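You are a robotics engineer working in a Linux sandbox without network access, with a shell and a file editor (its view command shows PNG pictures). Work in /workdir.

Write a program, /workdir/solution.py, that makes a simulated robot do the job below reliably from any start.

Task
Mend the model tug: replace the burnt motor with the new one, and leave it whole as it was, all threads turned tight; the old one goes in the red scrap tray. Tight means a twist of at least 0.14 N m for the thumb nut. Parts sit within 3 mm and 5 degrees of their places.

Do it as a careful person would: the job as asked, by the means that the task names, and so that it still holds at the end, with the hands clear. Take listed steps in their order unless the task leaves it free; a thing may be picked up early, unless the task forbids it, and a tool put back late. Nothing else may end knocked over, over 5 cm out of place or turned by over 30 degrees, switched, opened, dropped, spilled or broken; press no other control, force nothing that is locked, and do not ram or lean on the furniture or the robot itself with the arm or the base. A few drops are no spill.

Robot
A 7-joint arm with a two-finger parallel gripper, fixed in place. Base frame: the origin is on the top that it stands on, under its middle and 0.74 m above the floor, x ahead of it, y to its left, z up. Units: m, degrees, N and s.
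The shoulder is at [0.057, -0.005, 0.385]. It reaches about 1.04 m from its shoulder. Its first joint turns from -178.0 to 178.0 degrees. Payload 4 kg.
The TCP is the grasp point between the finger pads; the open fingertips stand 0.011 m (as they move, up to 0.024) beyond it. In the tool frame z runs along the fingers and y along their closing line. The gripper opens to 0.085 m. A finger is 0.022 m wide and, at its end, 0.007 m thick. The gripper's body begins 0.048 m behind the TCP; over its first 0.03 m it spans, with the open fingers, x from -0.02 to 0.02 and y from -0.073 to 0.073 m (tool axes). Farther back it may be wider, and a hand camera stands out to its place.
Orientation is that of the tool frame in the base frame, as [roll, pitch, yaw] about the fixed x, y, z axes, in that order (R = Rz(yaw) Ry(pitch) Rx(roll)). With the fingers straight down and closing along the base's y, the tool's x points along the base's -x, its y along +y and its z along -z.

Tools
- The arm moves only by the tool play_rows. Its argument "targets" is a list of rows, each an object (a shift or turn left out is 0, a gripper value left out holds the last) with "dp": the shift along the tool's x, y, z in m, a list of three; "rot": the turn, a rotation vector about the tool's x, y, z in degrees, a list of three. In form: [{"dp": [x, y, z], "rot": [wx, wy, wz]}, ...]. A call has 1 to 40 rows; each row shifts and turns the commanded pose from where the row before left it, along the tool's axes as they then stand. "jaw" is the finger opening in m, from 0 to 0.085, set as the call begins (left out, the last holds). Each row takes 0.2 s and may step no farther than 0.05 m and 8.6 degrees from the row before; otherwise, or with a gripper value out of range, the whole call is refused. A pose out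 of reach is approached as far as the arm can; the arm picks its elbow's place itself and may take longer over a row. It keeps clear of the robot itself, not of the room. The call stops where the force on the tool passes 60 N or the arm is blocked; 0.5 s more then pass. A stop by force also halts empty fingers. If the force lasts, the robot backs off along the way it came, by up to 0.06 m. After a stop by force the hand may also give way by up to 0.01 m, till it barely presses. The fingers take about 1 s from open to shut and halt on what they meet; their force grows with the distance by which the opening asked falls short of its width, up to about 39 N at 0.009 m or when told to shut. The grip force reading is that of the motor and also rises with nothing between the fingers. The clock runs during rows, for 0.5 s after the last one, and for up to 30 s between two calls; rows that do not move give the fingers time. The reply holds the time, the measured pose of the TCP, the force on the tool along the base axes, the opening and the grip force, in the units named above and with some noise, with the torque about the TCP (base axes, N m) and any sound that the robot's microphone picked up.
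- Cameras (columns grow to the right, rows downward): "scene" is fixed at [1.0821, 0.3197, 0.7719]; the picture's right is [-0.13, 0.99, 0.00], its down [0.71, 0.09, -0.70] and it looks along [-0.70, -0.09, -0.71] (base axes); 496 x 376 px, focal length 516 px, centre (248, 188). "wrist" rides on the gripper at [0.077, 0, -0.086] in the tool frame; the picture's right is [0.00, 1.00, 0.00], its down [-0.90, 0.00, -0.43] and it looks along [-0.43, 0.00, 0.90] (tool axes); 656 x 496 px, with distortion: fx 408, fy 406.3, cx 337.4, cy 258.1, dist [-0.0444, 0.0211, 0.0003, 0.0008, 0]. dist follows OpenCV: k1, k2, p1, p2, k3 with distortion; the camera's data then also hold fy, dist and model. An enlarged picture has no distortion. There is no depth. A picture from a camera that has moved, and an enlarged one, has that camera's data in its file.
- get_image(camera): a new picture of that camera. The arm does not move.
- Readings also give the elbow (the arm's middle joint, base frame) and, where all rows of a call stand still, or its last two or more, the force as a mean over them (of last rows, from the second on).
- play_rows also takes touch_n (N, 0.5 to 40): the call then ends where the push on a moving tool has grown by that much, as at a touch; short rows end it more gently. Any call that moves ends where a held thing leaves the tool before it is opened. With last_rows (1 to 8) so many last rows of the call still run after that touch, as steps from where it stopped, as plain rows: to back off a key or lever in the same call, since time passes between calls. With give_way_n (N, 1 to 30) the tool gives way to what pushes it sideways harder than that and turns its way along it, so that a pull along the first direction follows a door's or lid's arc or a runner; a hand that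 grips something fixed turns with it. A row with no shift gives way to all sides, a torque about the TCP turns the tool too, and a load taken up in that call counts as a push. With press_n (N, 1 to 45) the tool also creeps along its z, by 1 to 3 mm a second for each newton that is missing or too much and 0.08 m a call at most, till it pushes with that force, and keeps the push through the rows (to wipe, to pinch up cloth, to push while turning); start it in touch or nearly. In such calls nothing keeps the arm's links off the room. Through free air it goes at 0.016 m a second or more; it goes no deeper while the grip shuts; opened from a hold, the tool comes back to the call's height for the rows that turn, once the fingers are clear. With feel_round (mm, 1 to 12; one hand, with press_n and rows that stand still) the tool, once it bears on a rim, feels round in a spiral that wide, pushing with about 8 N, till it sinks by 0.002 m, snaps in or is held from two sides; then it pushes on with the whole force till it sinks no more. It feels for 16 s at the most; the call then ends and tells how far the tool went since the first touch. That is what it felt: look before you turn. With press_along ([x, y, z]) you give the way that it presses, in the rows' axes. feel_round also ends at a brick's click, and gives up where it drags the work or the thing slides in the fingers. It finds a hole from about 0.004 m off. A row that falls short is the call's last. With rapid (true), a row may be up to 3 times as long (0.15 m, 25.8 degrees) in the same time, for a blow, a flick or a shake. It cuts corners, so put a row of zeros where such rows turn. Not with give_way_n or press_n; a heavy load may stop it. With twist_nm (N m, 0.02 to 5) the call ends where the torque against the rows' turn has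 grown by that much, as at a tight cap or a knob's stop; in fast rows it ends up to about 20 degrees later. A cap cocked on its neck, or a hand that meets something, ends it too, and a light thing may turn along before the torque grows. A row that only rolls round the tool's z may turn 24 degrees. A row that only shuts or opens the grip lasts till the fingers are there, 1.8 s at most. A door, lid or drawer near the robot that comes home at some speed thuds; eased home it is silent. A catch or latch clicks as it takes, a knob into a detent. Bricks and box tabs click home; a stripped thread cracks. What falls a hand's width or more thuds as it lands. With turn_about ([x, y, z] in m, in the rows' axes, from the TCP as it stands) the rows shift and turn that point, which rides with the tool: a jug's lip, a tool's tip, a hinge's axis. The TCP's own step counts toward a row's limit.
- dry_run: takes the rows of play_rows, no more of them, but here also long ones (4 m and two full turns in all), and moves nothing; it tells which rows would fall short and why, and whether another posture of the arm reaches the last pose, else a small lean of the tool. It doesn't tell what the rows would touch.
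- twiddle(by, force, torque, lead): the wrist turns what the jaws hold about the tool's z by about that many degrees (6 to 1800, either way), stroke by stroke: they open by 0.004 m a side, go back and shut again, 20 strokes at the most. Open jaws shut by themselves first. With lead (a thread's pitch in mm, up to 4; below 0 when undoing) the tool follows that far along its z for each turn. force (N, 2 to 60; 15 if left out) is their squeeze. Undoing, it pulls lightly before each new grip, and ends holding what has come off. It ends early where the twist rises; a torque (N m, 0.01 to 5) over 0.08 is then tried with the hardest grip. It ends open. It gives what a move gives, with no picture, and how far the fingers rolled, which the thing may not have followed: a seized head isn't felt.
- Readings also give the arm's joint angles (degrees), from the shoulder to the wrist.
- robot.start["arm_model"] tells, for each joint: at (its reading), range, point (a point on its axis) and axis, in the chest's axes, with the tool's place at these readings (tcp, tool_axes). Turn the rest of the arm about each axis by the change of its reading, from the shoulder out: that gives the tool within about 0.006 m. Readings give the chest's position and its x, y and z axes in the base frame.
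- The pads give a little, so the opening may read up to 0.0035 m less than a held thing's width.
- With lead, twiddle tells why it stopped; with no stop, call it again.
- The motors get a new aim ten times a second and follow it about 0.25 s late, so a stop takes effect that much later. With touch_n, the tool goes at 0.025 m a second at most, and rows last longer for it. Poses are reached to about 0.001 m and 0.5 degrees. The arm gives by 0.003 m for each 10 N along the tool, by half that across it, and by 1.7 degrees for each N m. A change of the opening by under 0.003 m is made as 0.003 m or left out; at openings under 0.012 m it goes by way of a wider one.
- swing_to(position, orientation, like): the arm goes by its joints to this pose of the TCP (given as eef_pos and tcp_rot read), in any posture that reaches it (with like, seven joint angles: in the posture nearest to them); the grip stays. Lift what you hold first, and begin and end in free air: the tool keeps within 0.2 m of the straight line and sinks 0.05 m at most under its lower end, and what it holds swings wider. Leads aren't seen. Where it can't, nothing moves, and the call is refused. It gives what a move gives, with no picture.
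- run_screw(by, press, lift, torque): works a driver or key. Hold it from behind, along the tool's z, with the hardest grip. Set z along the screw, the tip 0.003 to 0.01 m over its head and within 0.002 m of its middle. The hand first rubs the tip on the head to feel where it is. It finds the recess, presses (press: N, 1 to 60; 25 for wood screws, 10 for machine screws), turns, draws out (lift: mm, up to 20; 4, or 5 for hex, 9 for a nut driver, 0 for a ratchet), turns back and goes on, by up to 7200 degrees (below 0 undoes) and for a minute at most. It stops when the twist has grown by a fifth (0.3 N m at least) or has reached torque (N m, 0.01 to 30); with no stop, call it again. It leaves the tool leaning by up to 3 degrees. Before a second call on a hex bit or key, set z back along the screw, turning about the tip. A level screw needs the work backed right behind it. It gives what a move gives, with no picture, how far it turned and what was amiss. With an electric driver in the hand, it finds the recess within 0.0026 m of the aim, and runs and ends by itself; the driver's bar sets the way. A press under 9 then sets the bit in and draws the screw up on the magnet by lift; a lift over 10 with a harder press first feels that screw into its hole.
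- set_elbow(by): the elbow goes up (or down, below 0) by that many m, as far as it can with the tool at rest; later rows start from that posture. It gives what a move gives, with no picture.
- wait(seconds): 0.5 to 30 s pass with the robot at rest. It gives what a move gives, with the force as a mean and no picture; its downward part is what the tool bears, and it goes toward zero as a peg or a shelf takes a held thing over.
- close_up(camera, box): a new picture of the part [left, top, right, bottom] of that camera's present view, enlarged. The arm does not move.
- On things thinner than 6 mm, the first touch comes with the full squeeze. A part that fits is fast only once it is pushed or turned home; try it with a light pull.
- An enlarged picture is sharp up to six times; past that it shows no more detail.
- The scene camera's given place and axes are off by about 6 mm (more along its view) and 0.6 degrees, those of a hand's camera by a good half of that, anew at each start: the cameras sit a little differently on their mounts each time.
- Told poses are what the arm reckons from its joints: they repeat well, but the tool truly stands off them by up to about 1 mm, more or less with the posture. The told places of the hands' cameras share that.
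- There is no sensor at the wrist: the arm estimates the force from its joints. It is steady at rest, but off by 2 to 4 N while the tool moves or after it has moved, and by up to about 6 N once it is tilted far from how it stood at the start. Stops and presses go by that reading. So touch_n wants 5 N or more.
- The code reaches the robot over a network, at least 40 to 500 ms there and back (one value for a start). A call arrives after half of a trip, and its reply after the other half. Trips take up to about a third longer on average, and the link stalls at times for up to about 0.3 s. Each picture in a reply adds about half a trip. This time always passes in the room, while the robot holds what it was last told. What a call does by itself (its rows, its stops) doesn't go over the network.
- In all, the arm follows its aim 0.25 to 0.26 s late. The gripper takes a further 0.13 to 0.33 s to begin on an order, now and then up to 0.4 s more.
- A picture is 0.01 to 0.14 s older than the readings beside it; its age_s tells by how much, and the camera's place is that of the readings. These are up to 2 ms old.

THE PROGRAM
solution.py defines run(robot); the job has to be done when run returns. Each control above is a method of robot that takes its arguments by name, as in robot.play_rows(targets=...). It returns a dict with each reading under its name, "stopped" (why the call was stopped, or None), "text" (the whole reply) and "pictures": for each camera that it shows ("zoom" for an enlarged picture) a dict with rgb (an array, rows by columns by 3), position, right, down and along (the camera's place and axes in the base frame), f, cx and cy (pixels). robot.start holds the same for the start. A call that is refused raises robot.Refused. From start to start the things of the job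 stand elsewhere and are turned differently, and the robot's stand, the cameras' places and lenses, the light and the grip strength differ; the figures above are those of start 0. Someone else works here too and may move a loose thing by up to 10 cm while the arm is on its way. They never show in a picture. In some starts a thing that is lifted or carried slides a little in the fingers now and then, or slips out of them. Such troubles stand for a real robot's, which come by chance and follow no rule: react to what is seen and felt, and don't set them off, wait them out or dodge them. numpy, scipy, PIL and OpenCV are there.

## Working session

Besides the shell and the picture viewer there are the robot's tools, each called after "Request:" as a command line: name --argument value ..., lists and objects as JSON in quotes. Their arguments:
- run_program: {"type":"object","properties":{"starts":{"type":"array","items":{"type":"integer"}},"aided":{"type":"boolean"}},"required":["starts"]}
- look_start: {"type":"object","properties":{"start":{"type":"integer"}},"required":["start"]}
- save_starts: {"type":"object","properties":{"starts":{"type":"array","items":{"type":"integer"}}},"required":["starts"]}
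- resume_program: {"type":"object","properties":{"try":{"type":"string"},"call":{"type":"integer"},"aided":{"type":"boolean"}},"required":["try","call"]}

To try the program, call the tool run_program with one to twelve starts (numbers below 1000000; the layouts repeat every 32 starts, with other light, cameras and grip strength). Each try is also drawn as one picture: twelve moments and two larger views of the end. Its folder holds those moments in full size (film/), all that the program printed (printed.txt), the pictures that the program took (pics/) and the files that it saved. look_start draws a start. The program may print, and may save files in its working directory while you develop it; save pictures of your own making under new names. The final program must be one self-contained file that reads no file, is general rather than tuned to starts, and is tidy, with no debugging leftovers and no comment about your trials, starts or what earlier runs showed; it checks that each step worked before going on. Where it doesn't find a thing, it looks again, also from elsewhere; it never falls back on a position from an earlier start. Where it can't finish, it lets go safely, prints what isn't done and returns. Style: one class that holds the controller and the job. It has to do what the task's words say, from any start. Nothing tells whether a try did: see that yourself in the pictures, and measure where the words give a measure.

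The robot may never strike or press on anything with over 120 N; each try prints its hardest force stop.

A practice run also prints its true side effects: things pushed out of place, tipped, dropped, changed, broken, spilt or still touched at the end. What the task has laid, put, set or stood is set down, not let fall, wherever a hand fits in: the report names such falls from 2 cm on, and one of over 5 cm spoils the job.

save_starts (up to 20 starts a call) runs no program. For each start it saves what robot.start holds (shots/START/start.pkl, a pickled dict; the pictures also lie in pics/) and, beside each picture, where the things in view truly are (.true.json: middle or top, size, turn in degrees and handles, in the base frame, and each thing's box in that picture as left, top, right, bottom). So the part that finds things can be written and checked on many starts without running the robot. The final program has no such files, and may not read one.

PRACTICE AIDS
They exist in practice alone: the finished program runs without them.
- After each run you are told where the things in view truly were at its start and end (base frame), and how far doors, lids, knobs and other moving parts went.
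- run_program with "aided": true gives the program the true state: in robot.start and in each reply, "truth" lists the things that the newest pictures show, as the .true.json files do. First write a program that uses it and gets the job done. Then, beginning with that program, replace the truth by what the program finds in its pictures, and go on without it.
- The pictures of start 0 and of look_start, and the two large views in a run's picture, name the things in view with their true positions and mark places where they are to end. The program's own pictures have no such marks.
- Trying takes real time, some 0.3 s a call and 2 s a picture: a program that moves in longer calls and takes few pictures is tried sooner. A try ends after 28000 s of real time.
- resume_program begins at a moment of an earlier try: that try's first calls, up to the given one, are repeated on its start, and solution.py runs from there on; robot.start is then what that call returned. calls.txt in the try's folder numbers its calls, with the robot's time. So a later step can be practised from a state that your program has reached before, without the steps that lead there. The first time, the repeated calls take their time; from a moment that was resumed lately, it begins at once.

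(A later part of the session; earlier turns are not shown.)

Request:
run_program --starts '[257,258,268,271,272,276,278,279,280,281,284,287]' --aided true

```text
start 257: the program ran to its end; ended at 1648 s after 750 calls; force stops 0; side effects: tug hull was pushed out of place; picture: runs/041_start257/film.png
truly, at the start (base frame, m): new motor middle [0.319, -0.109, 0.02], turned -37.0 degrees; tug deckhouse middle [0.51, -0.143, 0.102], turned 0.0 degrees; tug wheelhouse middle [0.544, -0.143, 0.143], turned 0.0 degrees; yellow funnel middle [0.48, -0.143, 0.143], turned 0.0 degrees; tug tray top [0.745, -0.093, 0.014], turned 0.0 degrees; tug hull middle [0.51, -0.143, 0.062], turned 0.0 degrees; leaflet middle [0.545, 0.121, 0.133], turned 0.0 degrees; tug repair board middle [0.51, -0.173, 0.005], turned 0.0 degrees; red scrap tray middle [0.745, -0.093, 0.021], turned 0.0 degrees
truly, at the end (base frame, m): blue motor clamp middle [0.444, -0.21, 0.102], turned -24.0 degrees; tug deckhouse middle [0.482, -0.325, 0.04], turned -27.0 degrees; tug wheelhouse middle [0.513, -0.34, 0.081], turned -27.0 degrees; yellow funnel middle [0.455, -0.311, 0.081], turned -27.0 degrees; thumb nut middle [0.418, -0.274, 0.017], turned -179.0 degrees; thumb nut middle [0.486, -0.214, 0.113], turned 24.0 degrees; burnt motor middle [0.741, -0.093, 0.024], turned 0.0 degrees; tug tray top [0.745, -0.094, 0.014], turned 0.0 degrees; tug hull middle [0.443, -0.213, 0.066], turned -24.0 degrees; tug repair board middle [0.51, -0.173, 0.005], turned 0.0 degrees; leaflet middle [0.545, 0.121, 0.133], turned 0.0 degrees; red scrap tray middle [0.745, -0.094, 0.021], turned 0.0 degrees
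Trying again: the aft nut slipped out of the fingers.
Trying again: the aft nut is not on its stud.
Trying again: the aft nut slipped out of the fingers.
Trying again: the aft nut slipped out of the fingers.
Trying again: stopped in row 22: the held thing left the tool; the commanded pose is now the measured one.
Trying again: the arm did not get there.
Trying again: the arm did not get there.
Trying again: the arm did not get there.
Trying again: the arm did not get there.
Trying again: the arm did not get there.
Trying again: the arm did not get there.
Trying again: the arm did not get there.
Trying again: the arm did not get there.
Trying again: the arm did not get there.
Trying again: the arm did not get there.
Trying again: the arm did not get there.
Trying again: the arm did not get there.
Stopped: the aft nut would not go to its place. Not done: screw the aft nut on; tighten the nuts; put the deckhouse back
t 1647.6 pics 125

start 258: the program ran to its end; ended at 890 s after 572 calls; force stops 0; side effects: none; picture: runs/041_start258/film.png
truly, at the start (base frame, m): new motor middle [0.155, -0.288, 0.02], turned 82.0 degrees; tug deckhouse middle [0.057, -0.51, 0.102], turned -90.0 degrees; tug wheelhouse middle [0.057, -0.544, 0.143], turned -90.0 degrees; yellow funnel middle [0.057, -0.48, 0.143], turned -90.0 degrees; tug tray top [0.107, -0.745, 0.014], turned -90.0 degrees; tug hull middle [0.057, -0.51, 0.062], turned -90.0 degrees; tug repair board middle [0.027, -0.51, 0.005], turned -90.0 degrees; leaflet middle [0.329, -0.553, 0.133], turned -92.0 degrees
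truly, at the end (base frame, m): tug deckhouse middle [0.057, -0.511, 0.102], turned -90.0 degrees; tug wheelhouse middle [0.057, -0.545, 0.143], turned -90.0 degrees; yellow funnel middle [0.057, -0.481, 0.143], turned -90.0 degrees; burnt motor middle [0.108, -0.739, 0.024], turned -90.0 degrees; tug tray top [0.107, -0.745, 0.014], turned -90.0 degrees; tug hull middle [0.057, -0.51, 0.062], turned -90.0 degrees; tug repair board middle [0.027, -0.51, 0.005], turned -90.0 degrees; leaflet middle [0.329, -0.553, 0.133], turned -92.0 degrees; red scrap tray middle [0.107, -0.745, 0.021], turned -90.0 degrees
The tug is mended.
t 890.0 pics 90

start 268: the program ran to its end; ended at 532 s after 228 calls; force stops 0; side effects: none; picture: runs/041_start268/film.png
truly, at the start (base frame, m): new motor middle [0.273, -0.194, 0.02], turned -11.0 degrees; tug deckhouse middle [0.51, -0.143, 0.102], turned 0.0 degrees; tug wheelhouse middle [0.544, -0.143, 0.143], turned 0.0 degrees; yellow funnel middle [0.48, -0.143, 0.143], turned 0.0 degrees; tug tray top [0.745, -0.093, 0.014], turned 0.0 degrees; leaflet middle [0.473, 0.129, 0.133], turned 1.0 degrees; tug hull middle [0.51, -0.143, 0.062], turned 0.0 degrees; tug repair board middle [0.51, -0.173, 0.005], turned 0.0 degrees
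truly, at the end (base frame, m): new motor middle [0.272, -0.194, 0.02], turned -11.0 degrees; blue motor clamp middle [0.51, -0.14, 0.099], turned 2.0 degrees; tug deckhouse middle [0.51, -0.284, 0.04], turned -15.0 degrees; tug wheelhouse middle [0.543, -0.292, 0.081], turned -15.0 degrees; yellow funnel middle [0.481, -0.276, 0.081], turned -15.0 degrees; thumb nut middle [0.356, -0.272, 0.02], turned -120.0 degrees; thumb nut middle [0.593, -0.136, 0.079], turned -111.0 degrees; tug tray top [0.745, -0.093, 0.014], turned 0.0 degrees; tug hull middle [0.51, -0.139, 0.062], turned 2.0 degrees; tug repair board middle [0.51, -0.173, 0.005], turned 0.0 degrees; leaflet middle [0.473, 0.129, 0.133], turned 1.0 degrees
Trying again: the aft nut slipped out of the fingers.
Stopped: there is no way to move the aft nut. Not done: take the aft nut off; take the clamp off; lay the burnt motor in the tray; put the new motor in; put the clamp back; screw the fore nut on; screw the aft nut on; tighten the nuts; put the deckhouse back
t 532.4 pics 40

start 271: the program ran to its end; ended at 1027 s after 562 calls; force stops 0; side effects: none; picture: runs/041_start271/film.png
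truly, at the start (base frame, m): new motor middle [0.362, 0.069, 0.02], turned 14.0 degrees; tug deckhouse middle [0.51, -0.043, 0.102], turned 0.0 degrees; tug wheelhouse middle [0.544, -0.043, 0.143], turned 0.0 degrees; yellow funnel middle [0.48, -0.043, 0.143], turned 0.0 degrees; tug tray top [0.745, 0.007, 0.014], turned 0.0 degrees; tug hull middle [0.51, -0.043, 0.062], turned 0.0 degrees; tug repair board middle [0.51, -0.073, 0.005], turned 0.0 degrees
truly, at the end (base frame, m): tug deckhouse middle [0.51, -0.046, 0.102], turned 1.0 degrees; tug wheelhouse middle [0.544, -0.045, 0.143], turned 1.0 degrees; yellow funnel middle [0.48, -0.046, 0.143], turned 1.0 degrees; burnt motor middle [0.741, 0.007, 0.024], turned 0.0 degrees; tug tray top [0.745, 0.007, 0.014], turned 0.0 degrees; tug hull middle [0.51, -0.046, 0.062], turned 1.0 degrees; tug repair board middle [0.51, -0.073, 0.005], turned 0.0 degrees; red scrap tray middle [0.745, 0.007, 0.021], turned 0.0 degrees; leaflet middle [0.634, 0.287, 0.133], turned -10.0 degrees
The tug is mended.
t 1027.2 pics 90

start 272: the program ran to its end; ended at 976 s after 560 calls; force stops 0; side effects: none; picture: runs/041_start272/film.png
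truly, at the start (base frame, m): new motor middle [0.305, -0.164, 0.02], turned -92.0 degrees; tug deckhouse middle [0.51, -0.143, 0.102], turned 0.0 degrees; tug wheelhouse middle [0.544, -0.143, 0.143], turned 0.0 degrees; yellow funnel middle [0.48, -0.143, 0.143], turned 0.0 degrees; tug tray top [0.745, -0.093, 0.014], turned 0.0 degrees; leaflet middle [0.525, 0.171, 0.133], turned 18.0 degrees; tug hull middle [0.51, -0.143, 0.062], turned 0.0 degrees; tug repair board middle [0.51, -0.173, 0.005], turned 0.0 degrees; red scrap tray middle [0.745, -0.093, 0.021], turned 0.0 degrees
truly, at the end (base frame, m): tug deckhouse middle [0.51, -0.143, 0.102], turned 0.0 degrees; tug wheelhouse middle [0.544, -0.144, 0.143], turned 0.0 degrees; yellow funnel middle [0.48, -0.143, 0.143], turned 0.0 degrees; burnt motor middle [0.741, -0.093, 0.024], turned 0.0 degrees; tug tray top [0.745, -0.093, 0.014], turned 0.0 degrees; tug hull middle [0.51, -0.143, 0.062], turned 0.0 degrees; tug repair board middle [0.51, -0.173, 0.005], turned 0.0 degrees; red scrap tray middle [0.745, -0.093, 0.021], turned 0.0 degrees; leaflet middle [0.525, 0.171, 0.133], turned 18.0 degrees
The tug is mended.
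t 976.2 pics 90

start 276: the program ran to its end; ended at 23 s after 9 calls; force stops 0; side effects: none; picture: runs/041_start276/film.png
truly, at the start (base frame, m): new motor middle [0.002, 0.331, 0.02], turned -162.0 degrees; tug deckhouse middle [0.093, 0.51, 0.102], turned 90.0 degrees; tug wheelhouse middle [0.093, 0.544, 0.143], turned 90.0 degrees; yellow funnel middle [0.093, 0.48, 0.143], turned 90.0 degrees; tug tray top [0.043, 0.745, 0.014], turned 90.0 degrees; leaflet middle [-0.211, 0.585, 0.133], turned 84.0 degrees
truly, at the end (base frame, m): new motor middle [0.002, 0.331, 0.02], turned -162.0 degrees; tug deckhouse middle [0.093, 0.51, 0.102], turned 90.0 degrees; tug wheelhouse middle [0.093, 0.544, 0.143], turned 90.0 degrees; yellow funnel middle [0.093, 0.48, 0.143], turned 90.0 degrees; tug tray top [0.043, 0.745, 0.014], turned 90.0 degrees; leaflet middle [-0.211, 0.585, 0.133], turned 84.0 degrees; tug hull middle [0.093, 0.51, 0.062], turned 90.0 degrees; tug repair board middle [0.123, 0.51, 0.005], turned 90.0 degrees
Trying again: the arm did not get there.
Trying again: the arm did not get there.
Trying again: the arm did not get there.
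Trying again: the arm did not get there.
Stopped: the same step failed too often. Not done: find the tug, the tray and the new motor; take the deckhouse off; take the fore nut off; take the aft nut off; take the clamp off; lay the burnt motor in the tray; put the new motor in; put the clamp back; screw the fore nut on; screw the aft nut on; tighten the nuts; put the deckhouse back
t 23.2 pics 4

start 278: the program ran to its end; ended at 884 s after 555 calls; force stops 0; side effects: none; picture: runs/041_start278/film.png
truly, at the start (base frame, m): new motor middle [0.35, 0.061, 0.02], turned 61.0 degrees; tug deckhouse middle [0.51, -0.043, 0.102], turned 0.0 degrees; tug wheelhouse middle [0.544, -0.043, 0.143], turned 0.0 degrees; yellow funnel middle [0.48, -0.043, 0.143], turned 0.0 degrees; tug tray top [0.745, 0.007, 0.014], turned 0.0 degrees; leaflet middle [0.532, 0.271, 0.133], turned -2.0 degrees; tug hull middle [0.51, -0.043, 0.062], turned 0.0 degrees
truly, at the end (base frame, m): tug deckhouse middle [0.51, -0.044, 0.102], turned 1.0 degrees; tug wheelhouse middle [0.544, -0.043, 0.143], turned 1.0 degrees; yellow funnel middle [0.48, -0.044, 0.143], turned 1.0 degrees; burnt motor middle [0.741, 0.007, 0.024], turned 0.0 degrees; tug tray top [0.745, 0.007, 0.014], turned 0.0 degrees; tug hull middle [0.51, -0.044, 0.062], turned 1.0 degrees; tug repair board middle [0.51, -0.073, 0.005], turned 0.0 degrees; red scrap tray middle [0.745, 0.007, 0.021], turned 0.0 degrees; leaflet middle [0.532, 0.271, 0.133], turned -2.0 degrees
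The tug is mended.
t 884.4 pics 90

start 279: the program ran to its end; ended at 972 s after 548 calls; force stops 0; side effects: none; picture: runs/041_start279/film.png
truly, at the start (base frame, m): new motor middle [0.341, 0.283, 0.02], turned 104.0 degrees; tug deckhouse middle [0.462, 0.26, 0.102], turned 45.0 degrees; tug wheelhouse middle [0.486, 0.284, 0.143], turned 45.0 degrees; yellow funnel middle [0.44, 0.238, 0.143], turned 45.0 degrees; tug tray top [0.592, 0.461, 0.014], turned 45.0 degrees; leaflet middle [0.248, 0.466, 0.133], turned 35.0 degrees; tug hull middle [0.462, 0.26, 0.062], turned 45.0 degrees; tug repair board middle [0.483, 0.238, 0.005], turned 45.0 degrees
truly, at the end (base frame, m): tug deckhouse middle [0.462, 0.258, 0.102], turned 45.0 degrees; tug wheelhouse middle [0.486, 0.283, 0.143], turned 45.0 degrees; yellow funnel middle [0.441, 0.237, 0.143], turned 45.0 degrees; burnt motor middle [0.59, 0.459, 0.024], turned 45.0 degrees; tug tray top [0.592, 0.461, 0.014], turned 45.0 degrees; tug hull middle [0.462, 0.258, 0.062], turned 45.0 degrees; tug repair board middle [0.483, 0.238, 0.005], turned 45.0 degrees; leaflet middle [0.248, 0.466, 0.133], turned 35.0 degrees; red scrap tray middle [0.592, 0.461, 0.021], turned 45.0 degrees
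The tug is mended.
t 971.9 pics 90

start 280: the program ran to its end; ended at 1010 s after 575 calls; force stops 0; side effects: none; picture: runs/041_start280/film.png
truly, at the start (base frame, m): new motor middle [0.198, 0.354, 0.02], turned -177.0 degrees; tug deckhouse middle [0.093, 0.51, 0.102], turned 90.0 degrees; tug wheelhouse middle [0.093, 0.544, 0.143], turned 90.0 degrees; yellow funnel middle [0.093, 0.48, 0.143], turned 90.0 degrees; tug tray top [0.043, 0.745, 0.014], turned 90.0 degrees
truly, at the end (base frame, m): tug deckhouse middle [0.094, 0.51, 0.102], turned 90.0 degrees; tug wheelhouse middle [0.093, 0.544, 0.143], turned 90.0 degrees; yellow funnel middle [0.094, 0.48, 0.143], turned 90.0 degrees; burnt motor middle [0.044, 0.741, 0.024], turned 90.0 degrees; tug tray top [0.043, 0.745, 0.014], turned 90.0 degrees; tug hull middle [0.094, 0.51, 0.062], turned 90.0 degrees; tug repair board middle [0.123, 0.51, 0.005], turned 90.0 degrees; red scrap tray middle [0.043, 0.745, 0.021], turned 90.0 degrees; leaflet middle [-0.206, 0.626, 0.133], turned 91.0 degrees
The tug is mended.
t 1010.3 pics 90

start 281: the program ran to its end; ended at 998 s after 582 calls; force stops 0; side effects: none; picture: runs/041_start281/film.png
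truly, at the start (base frame, m): new motor middle [0.323, 0.263, 0.02], turned 147.0 degrees; tug deckhouse middle [0.462, 0.26, 0.102], turned 45.0 degrees; tug wheelhouse middle [0.486, 0.284, 0.143], turned 45.0 degrees; yellow funnel middle [0.441, 0.238, 0.143], turned 45.0 degrees; tug tray top [0.593, 0.461, 0.014], turned 45.0 degrees; tug hull middle [0.462, 0.26, 0.062], turned 45.0 degrees; tug repair board middle [0.483, 0.238, 0.005], turned 45.0 degrees
truly, at the end (base frame, m): tug deckhouse middle [0.462, 0.26, 0.102], turned 45.0 degrees; tug wheelhouse middle [0.486, 0.284, 0.143], turned 45.0 degrees; yellow funnel middle [0.441, 0.238, 0.143], turned 45.0 degrees; burnt motor middle [0.589, 0.458, 0.024], turned 45.0 degrees; tug tray top [0.592, 0.461, 0.014], turned 45.0 degrees; tug hull middle [0.462, 0.259, 0.062], turned 45.0 degrees; tug repair board middle [0.483, 0.238, 0.005], turned 45.0 degrees; leaflet middle [0.233, 0.425, 0.133], turned 51.0 degrees; red scrap tray middle [0.592, 0.461, 0.021], turned 45.0 degrees
The tug is mended.
t 997.6 pics 95

start 284: the program ran to its end; ended at 1031 s after 591 calls; force stops 0; side effects: none; picture: runs/041_start284/film.png
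truly, at the start (base frame, m): new motor middle [0.211, 0.307, 0.02], turned -44.0 degrees; tug deckhouse middle [0.143, 0.51, 0.102], turned 90.0 degrees; tug wheelhouse middle [0.143, 0.544, 0.143], turned 90.0 degrees; yellow funnel middle [0.143, 0.48, 0.143], turned 90.0 degrees; tug tray top [0.093, 0.745, 0.014], turned 90.0 degrees; tug hull middle [0.143, 0.51, 0.062], turned 90.0 degrees; tug repair board middle [0.173, 0.51, 0.005], turned 90.0 degrees
truly, at the end (base frame, m): tug deckhouse middle [0.145, 0.511, 0.102], turned 90.0 degrees; tug wheelhouse middle [0.144, 0.545, 0.143], turned 90.0 degrees; yellow funnel middle [0.145, 0.481, 0.143], turned 90.0 degrees; burnt motor middle [0.094, 0.741, 0.024], turned 91.0 degrees; tug tray top [0.093, 0.746, 0.014], turned 90.0 degrees; tug hull middle [0.144, 0.511, 0.062], turned 90.0 degrees; tug repair board middle [0.173, 0.511, 0.005], turned 90.0 degrees; leaflet middle [-0.153, 0.544, 0.133], turned 87.0 degrees; red scrap tray middle [0.093, 0.746, 0.021], turned 90.0 degrees
Trying again: the clamp slipped out of the fingers.
The tug is mended.
t 1031.2 pics 95

start 287: the program ran to its end; ended at 1149 s after 604 calls; force stops 0; side effects: none; picture: runs/041_start287/film.png
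truly, at the start (base frame, m): new motor middle [0.439, 0.093, 0.02], turned 84.0 degrees; tug deckhouse middle [0.462, 0.26, 0.102], turned 45.0 degrees; tug wheelhouse middle [0.486, 0.284, 0.143], turned 45.0 degrees; yellow funnel middle [0.441, 0.238, 0.143], turned 45.0 degrees; tug tray top [0.593, 0.461, 0.014], turned 45.0 degrees; tug hull middle [0.462, 0.26, 0.062], turned 45.0 degrees; tug repair board middle [0.483, 0.238, 0.005], turned 45.0 degrees
truly, at the end (base frame, m): tug deckhouse middle [0.462, 0.26, 0.102], turned 45.0 degrees; tug wheelhouse middle [0.486, 0.284, 0.143], turned 45.0 degrees; yellow funnel middle [0.441, 0.238, 0.143], turned 45.0 degrees; burnt motor middle [0.589, 0.458, 0.024], turned 45.0 degrees; tug tray top [0.593, 0.461, 0.014], turned 45.0 degrees; tug hull middle [0.462, 0.259, 0.062], turned 45.0 degrees; tug repair board middle [0.483, 0.238, 0.005], turned 45.0 degrees; red scrap tray middle [0.593, 0.461, 0.021], turned 45.0 degrees; leaflet middle [0.295, 0.559, 0.133], turned 63.0 degrees
Trying again: the clamp slipped out of the fingers.
Trying again: the fore nut has moved.
The tug is mended.
t 1148.9 pics 97
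```

```bash
cd /workdir
cat runs/041_start276/detail.txt | cut -c1-700; cat runs/041_start276/calls.txt | cut -c1-250
```

```text
   0.0 find_tug #0 -> [0.7542 (85.0 502.8 0.0|0.0 0.0 90.0)]  cpu4
   8.6 SHORT row 7 (row 7: the arm would meet the robot's body; short by 0.007 m and 2.0 degrees)
   8.6 ASTRAY (-68.8 179.4 411.5|-179.8 0.0 43.5) wanted (0.0 0.0 411.4|180.0 0.0 0.0) rows 13 [133.7, 15.0, -0.1, 87.9, 0.0, 77.0, 46.1] [147.8, 29.9, 64.3, 80.7, -26.9, 86.0, 48.8] t: 8.6 eef_pos: [-0.0944, 0.434, 0.4115] tcp_rot: [-179.8, 0.0, 133.5] wrist_force: [0.4, -0.1, 0.3] moment: [-0.09, 0.14, 0.03] opening: 0.0852 grip_force: 0.1 joint angles: [147.8, 29.9, 64.3, 80.7, -26.9, 86.0, 48.8] elbow: [-0.1171, 0.122, 0.7468] out of reach, approached as far as the arm can: 
   8.6 travel (0.0 0.0 320.0|180.0 0.0 0.0) 0.085 !! InterruptedError('the arm did not get there')
   8.6 find_tug #1 -> [0.7595 (0.3 -0.2 0.0|0.0 0.0 -0.1)]  cpu3
  13.7 SHORT row 3 (row 3: the arm would meet the robot's body; short by 0.024 m and 5.0 degrees)
  13.7 ASTRAY (-45.9 139.0 411.6|-179.9 0.0 32.4) wanted (0.0 0.0 411.5|180.0 0.0 0.0) rows 8 [147.8, 29.9, 64.3, 80.7, -26.9, 86.0, 48.8] [145.3, 37.9, 78.9, 78.7, -37.2, 92.3, 51.4] t: 13.7 eef_pos: [-0.0539, 0.4573, 0.4116] tcp_rot: [-179.9, 0.0, 122.3] wrist_force: [1.5, 0.6, -0.1] moment: [-0.04, 0.32, 0.04] opening: 0.0852 grip_force: 0.0 joint angles: [145.3, 37.9, 78.9, 78.7, -37.2, 92.3, 51.4] elbow: [-0.151, 0.159, 0.7128] out of reach, approached as far as the arm can:
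  13.7 travel (0.0 0.0 320.0|180.0 0.0 0.0) 0.085 !! InterruptedError('the arm did not get there')
  13.7 find_tug #2 -> [0.7604 (-0.1 -0.0 0.0|0.0 0.0 0.0)]  cpu3
  18.0 SHORT row 1 (row 1: the arm would meet the robot's body; short by 0.022 m and 5.0 degrees)
  18.0 ASTRAY (-45.4 137.8 411.7|-179.9 0.0 31.9) wanted (0.0 -0.0 411.6|180.0 0.0 0.0) rows 6 [145.3, 37.9, 78.9, 78.7, -37.2, 92.3, 51.4] [145.2, 37.9, 78.9, 78.7, -37.2, 92.3, 51.1] t: 18.0 eef_pos: [-0.0527, 0.4576, 0.4117] tcp_rot: [-179.9, 0.0, 121.9] wrist_force: [1.0, 1.0, 0.3] moment: [-0.13, 0.27, 0.05] opening: 0.0852 grip_force: 0.1 joint angles: [145.2, 37.9, 78.9, 78.7, -37.2, 92.3, 51.1] elbow: [-0.15, 0.1589, 0.713] out of reach, approached as far as the arm can: r
  18.0 travel (0.0 -0.0 320.0|180.0 0.0 0.0) 0.085 !! InterruptedError('the arm did not get there')
  18.0 find_tug #3 -> [0.7592 (-0.1 0.2 0.0|0.0 0.0 -0.0)]  cpu3
  22.2 SHORT row 1 (row 1: the arm would meet the robot's body; short by 0.024 m and 5.0 degrees)
  22.2 ASTRAY (-45.3 137.7 411.8|-179.9 0.0 31.9) wanted (-0.0 0.0 411.7|180.0 0.0 0.0) rows 6 [145.2, 37.9, 78.9, 78.7, -37.2, 92.3, 51.1] [145.2, 37.9, 78.9, 78.7, -37.2, 92.3, 51.1] t: 22.2 eef_pos: [-0.0528, 0.4576, 0.4118] tcp_rot: [-179.9, 0.0, 121.9] wrist_force: [0.9, 0.8, 0.4] moment: [-0.1, 0.25, 0.04] opening: 0.0852 grip_force: 0.1 joint angles: [145.2, 37.9, 78.9, 78.7, -37.2, 92.3, 51.1] elbow: [-0.15, 0.1589, 0.713] out of reach, approached as far as the arm can: ro
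  22.2 travel (-0.0 0.0 320.0|180.0 0.0 0.0) 0.085 !! InterruptedError('the arm did not get there')
1 0.2 s get_image
2 8.6 s play_rows
3 8.9 s get_image
4 13.7 s play_rows
5 14.1 s get_image
6 18.0 s play_rows
7 18.3 s get_image
8 22.2 s play_rows
9 23.2 s play_rows
```

```bash
cd /workdir && grep -n "slipped\|STOP\|SOUND" runs/041_start257/detail.txt | cut -c1-200 | head -40; wc -l runs/041_start257/detail.txt
```

```text
101: 405.3 STOP stopped in row 1: the held thing left the tool; the commanded pose is now the measured one
102: 408.8 travel (-86.0 -2.6 127.4|179.9 -0.3 122.1) !! InterruptedError('the aft nut slipped out of the fingers')
103: 408.8 put aft nut hull (-596.5 140.5 79.0|0.0 0.0 -74.7) !! InterruptedError('the aft nut slipped out of the fingers')
158: 576.4 STOP stopped in row 10: the held thing left the tool; the commanded pose is now the measured one
159: 579.9 lift [-0. -0.  0.] 14 !! InterruptedError('the aft nut slipped out of the fingers')
160: 579.9 pick aft nut grip w21 c24 !! InterruptedError('the aft nut slipped out of the fingers')
182: 638.7 STOP stopped in row 17: the held thing left the tool; the commanded pose is now the measured one
183: 642.2 travel (-145.5 -129.3 59.9|180.0 45.1 -75.0) !! InterruptedError('the aft nut slipped out of the fingers')
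184: 642.2 put aft nut None (-150.0 -110.0 21.0|-90.0 30.0 15.0) !! InterruptedError('the aft nut slipped out of the fingers')
337:1043.8 STOP stopped in row 22: the held thing left the tool; the commanded pose is now the measured one
479 runs/041_start257/detail.txt
```

```bash
cd /workdir && tail -60 runs/041_start268/detail.txt | cut -c1-260
```

```text
 316.0 see_nut aft nut -> 0.001015  
 331.9 track #28 hull (0.5 5.6 0.0|0.0 0.0 2.0)  -> [0.7828 (0.2 5.6 0.0|0.0 0.0 1.9)]  
 331.9 see_nut aft nut -> 0.002019  
 347.3 track #29 hull (0.2 5.6 0.0|0.0 0.0 1.9)  -> [0.7663 (0.1 6.0 0.0|0.0 0.0 2.0)]  
 347.3 see_nut aft nut -> 0.002405  
 362.7 track #30 hull (0.1 6.0 0.0|0.0 0.0 2.0)  -> [0.7701 (0.3 5.7 0.0|0.0 0.0 2.0)]  
 362.7 see_nut aft nut -> 0.00359  
 378.7 track #31 hull (0.3 5.7 0.0|0.0 0.0 2.0)  -> [0.7896 (0.5 5.5 0.0|0.0 0.0 1.9)]  
 378.7 see_nut aft nut -> 0.004445  
 395.0 track #32 hull (0.5 5.5 0.0|0.0 0.0 1.9)  -> [0.7811 (0.1 5.8 0.0|0.0 0.0 1.9)]  
 395.0 see_nut aft nut -> 0.005286  
 403.9 take_up aft nut -> None  
 405.2 lift [0. 0. 0.] 7 -> False  
 405.2 unscrew aft nut -> None  cpu5
 405.2 plan aft nut aside -> [grip w20 c0 hull (-595.4 142.7 79.0|0.0 0.0 150.1)]  
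 407.1 STOP stopped in row 1: the held thing left the tool; the commanded pose is now the measured one
 410.9 travel (-83.9 4.5 127.8|-180.0 -0.1 -11.5) !! InterruptedError('the aft nut slipped out of the fingers')
 410.9 put aft nut hull (-595.4 142.7 79.0|0.0 0.0 150.1) !! InterruptedError('the aft nut slipped out of the fingers')
 421.4 travel (-39.5 -6.9 280.0|180.0 0.0 -20.1) 0.085 -> None j3 -37 j5 21 j6 58 j7 -19 pred -0 
 421.4 seek [#33] aft nut  [. (0.0 0.0 0.0|0.0 0.0 -0.0)] -> [[0.5323 (65.7 4.3 83.0|178.6 90.0 0.0)] [0.4704 (51.0 217.9 20.0|-0.3 48.0 122.6)] [0.4636 (46.4 216.8 20.0|2.7 47.9 88.9)]]  cpu3
 430.1 travel (-25.2 23.8 188.3|180.0 0.0 34.3) 0.085 -> None j3 -46 j5 40 j6 50 j7 15 pred 50 
 437.0 travel (-25.2 23.8 188.3|180.0 0.0 -65.7) 0.085 -> None j3 -20 j5 16 j6 42 j7 -65 pred -50 
 437.0 seek [#34 #35] aft nut  [. (-25.2 23.8 111.2|9.6 9.5 4.1)] -> [[0.6017 (-24.8 22.9 108.3|-172.0 -0.5 -179.9)] [0.3904 (-26.7 23.0 113.0|20.3 44.5 60.1)] [0.08455 (-32.1 18.3 82.1|-0.0 0.0 0.1)]]  cpu4
 437.0 seek [#35 #34] aft nut  [. (-25.2 23.8 111.2|9.6 9.5 4.1)] -> [[0.5911 (-24.8 22.8 108.3|-171.6 0.0 -179.9)] [0.4189 (-23.9 21.3 113.0|-4.2 47.9 -65.3)] [0.3913 (72.4 24.7 83.0|-90.6 90.0 0.0)]]  cpu4
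 437.0 track #34 hull (0.1 5.8 0.0|0.0 0.0 1.9)  -> [0.6814 (-0.2 3.5 0.0|0.0 0.0 1.7)]  
 437.0 track #35 clamp (-0.2 3.5 99.0|0.0 0.0 1.7)  -> [0.7936 (-0.3 4.2 100.0|-7.2 0.4 2.1)]  
 437.0 track #34 new motor (-231.9 -52.9 19.9|0.0 -0.0 -11.1)  -> [0.7517 (-232.2 -51.7 19.9|0.0 -0.0 -11.1)]  
 437.0 track #34 deckhouse (0.6 -140.8 35.6|-0.0 -0.0 -15.1)  -> [0.4738 (-0.1 -140.9 35.6|-0.0 -0.0 -15.2)]  
 437.0 track #34 fore nut (83.5 6.5 79.0|-0.0 -0.0 -148.3)  -> [0.8209 (83.3 7.0 79.0|-0.0 -0.0 -148.3)]  
 437.0 locate aft nut -> None  cpu14
 437.0 plan aft nut aside -> [grip w21 c26 None (-150.0 -130.0 21.0|-90.0 -60.0 60.0)]  cpu3
 458.5 SHORT row 1
 459.4 travel (-38.2 15.6 163.0|170.6 -44.6 36.7) 0.037 -> None j3 -12 j5 69 j6 -37 j7 11 pred 79 
 459.4 track #36 hull (-0.2 3.5 0.0|0.0 0.0 1.7)  -> [0.7197 (-0.4 4.0 0.0|0.0 0.0 2.1)]  
 459.4 track #36 aft nut (-25.4 21.0 108.3|-172.0 -0.5 -179.8)  -> [0.8886 (-24.6 23.3 108.3|-172.0 -0.4 -179.8)]  
 465.3 lower (-37.6 18.2 127.9|170.5 -44.7 37.2) [10 10] -> -0.0004357 [-1.2, -0.8, 1.9] 
 466.8 track #37 aft nut (-24.6 23.3 108.3|-172.0 -0.4 -179.8)  -> [0.9031 (-24.5 23.4 108.3|-172.0 -0.3 -179.8)]  
 466.8 take_up aft nut -> None  
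 469.2 lift [0. 0. 0.] 14 -> False  
 469.2 pick aft nut grip w21 c26 -> None  
 473.5 SHORT row 1
 478.9 SHORT row 1
 481.3 SHORT row 1
 482.6 travel (-134.0 -139.2 61.6|179.6 40.5 -30.4) -> None j3 37 j5 156 j6 -89 j7 -154 pred 7 
 482.6 lower (-134.0 -139.2 61.6|179.6 40.5 -30.4) [8 8] -> 0.0009871 [1.7, 0.3, 1.2] 
 482.6 track_held #38 aft nut (-150.6 -130.1 47.0|-89.7 -59.7 59.6)  -> [0.757 (-150.7 -130.3 47.0|-89.7 -59.7 59.6)]  
 487.1 lower (-133.9 -139.0 36.6|179.6 40.5 -30.4) [7 7] 0.004 -> -0.0005117 [0.6, 0.2, 2.8] 
 489.8 track #39 aft nut (-150.0 -130.0 21.0|-90.0 -60.0 60.0)  -> [0.6673 (-149.8 -132.0 21.0|-90.0 -60.0 60.6)]  
 489.8 put aft nut None (-150.0 -130.0 21.0|-90.0 -60.0 60.0) -> None  
 493.5 SHORT row 10 (row 10: joint 5, 6 at its end (1 is at the shoulder); short by 0.034 m and 0.0 degrees)
 493.5 ASTRAY (-135.2 -137.5 365.7|179.7 40.1 -30.4) wanted (-134.4 -138.8 400.0|179.9 40.7 -30.3) rows 10 [-18.2, 77.3, 46.8, 65.0, 147.9, -92.8, -147.8] [-28.4, 48.3, 23.5, 55.3, 175.2, -117.4, -160.5] t: 493.5 eef_pos: [0.3738, -0.2809, 0.3657] tcp_rot: [17
 509.8 swing (-30.1 9.6 400.0|180.0 0.0 -17.6) [-17.73 20 0 100] -> True  
 509.8 unreachable [(-166.1 -129.0 41.0|-159.2 -43.1 -43.9) (-139.6 -147.9 32.7|180.0 45.0 -60.0)]
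 509.8 unreachable [(-166.1 -129.0 41.0|-159.2 -43.1 -43.9)]
 509.8 unreachable [(-166.1 -129.0 41.0|159.2 43.1 136.1) (-252.1 -129.6 32.7|-180.0 -45.0 -150.0)]
 509.8 unreachable [(-166.1 -129.0 41.0|159.2 43.1 136.1)]
 509.8 plan aft nut aside -> None  cpu21
 509.8 plan_drag aft nut !! RuntimeError('there is no way to move the aft nut')
 509.8 drag aft nut !! RuntimeError('there is no way to move the aft nut')
 509.8 bring aft nut aside !! RuntimeError('there is no way to move the aft nut')
```

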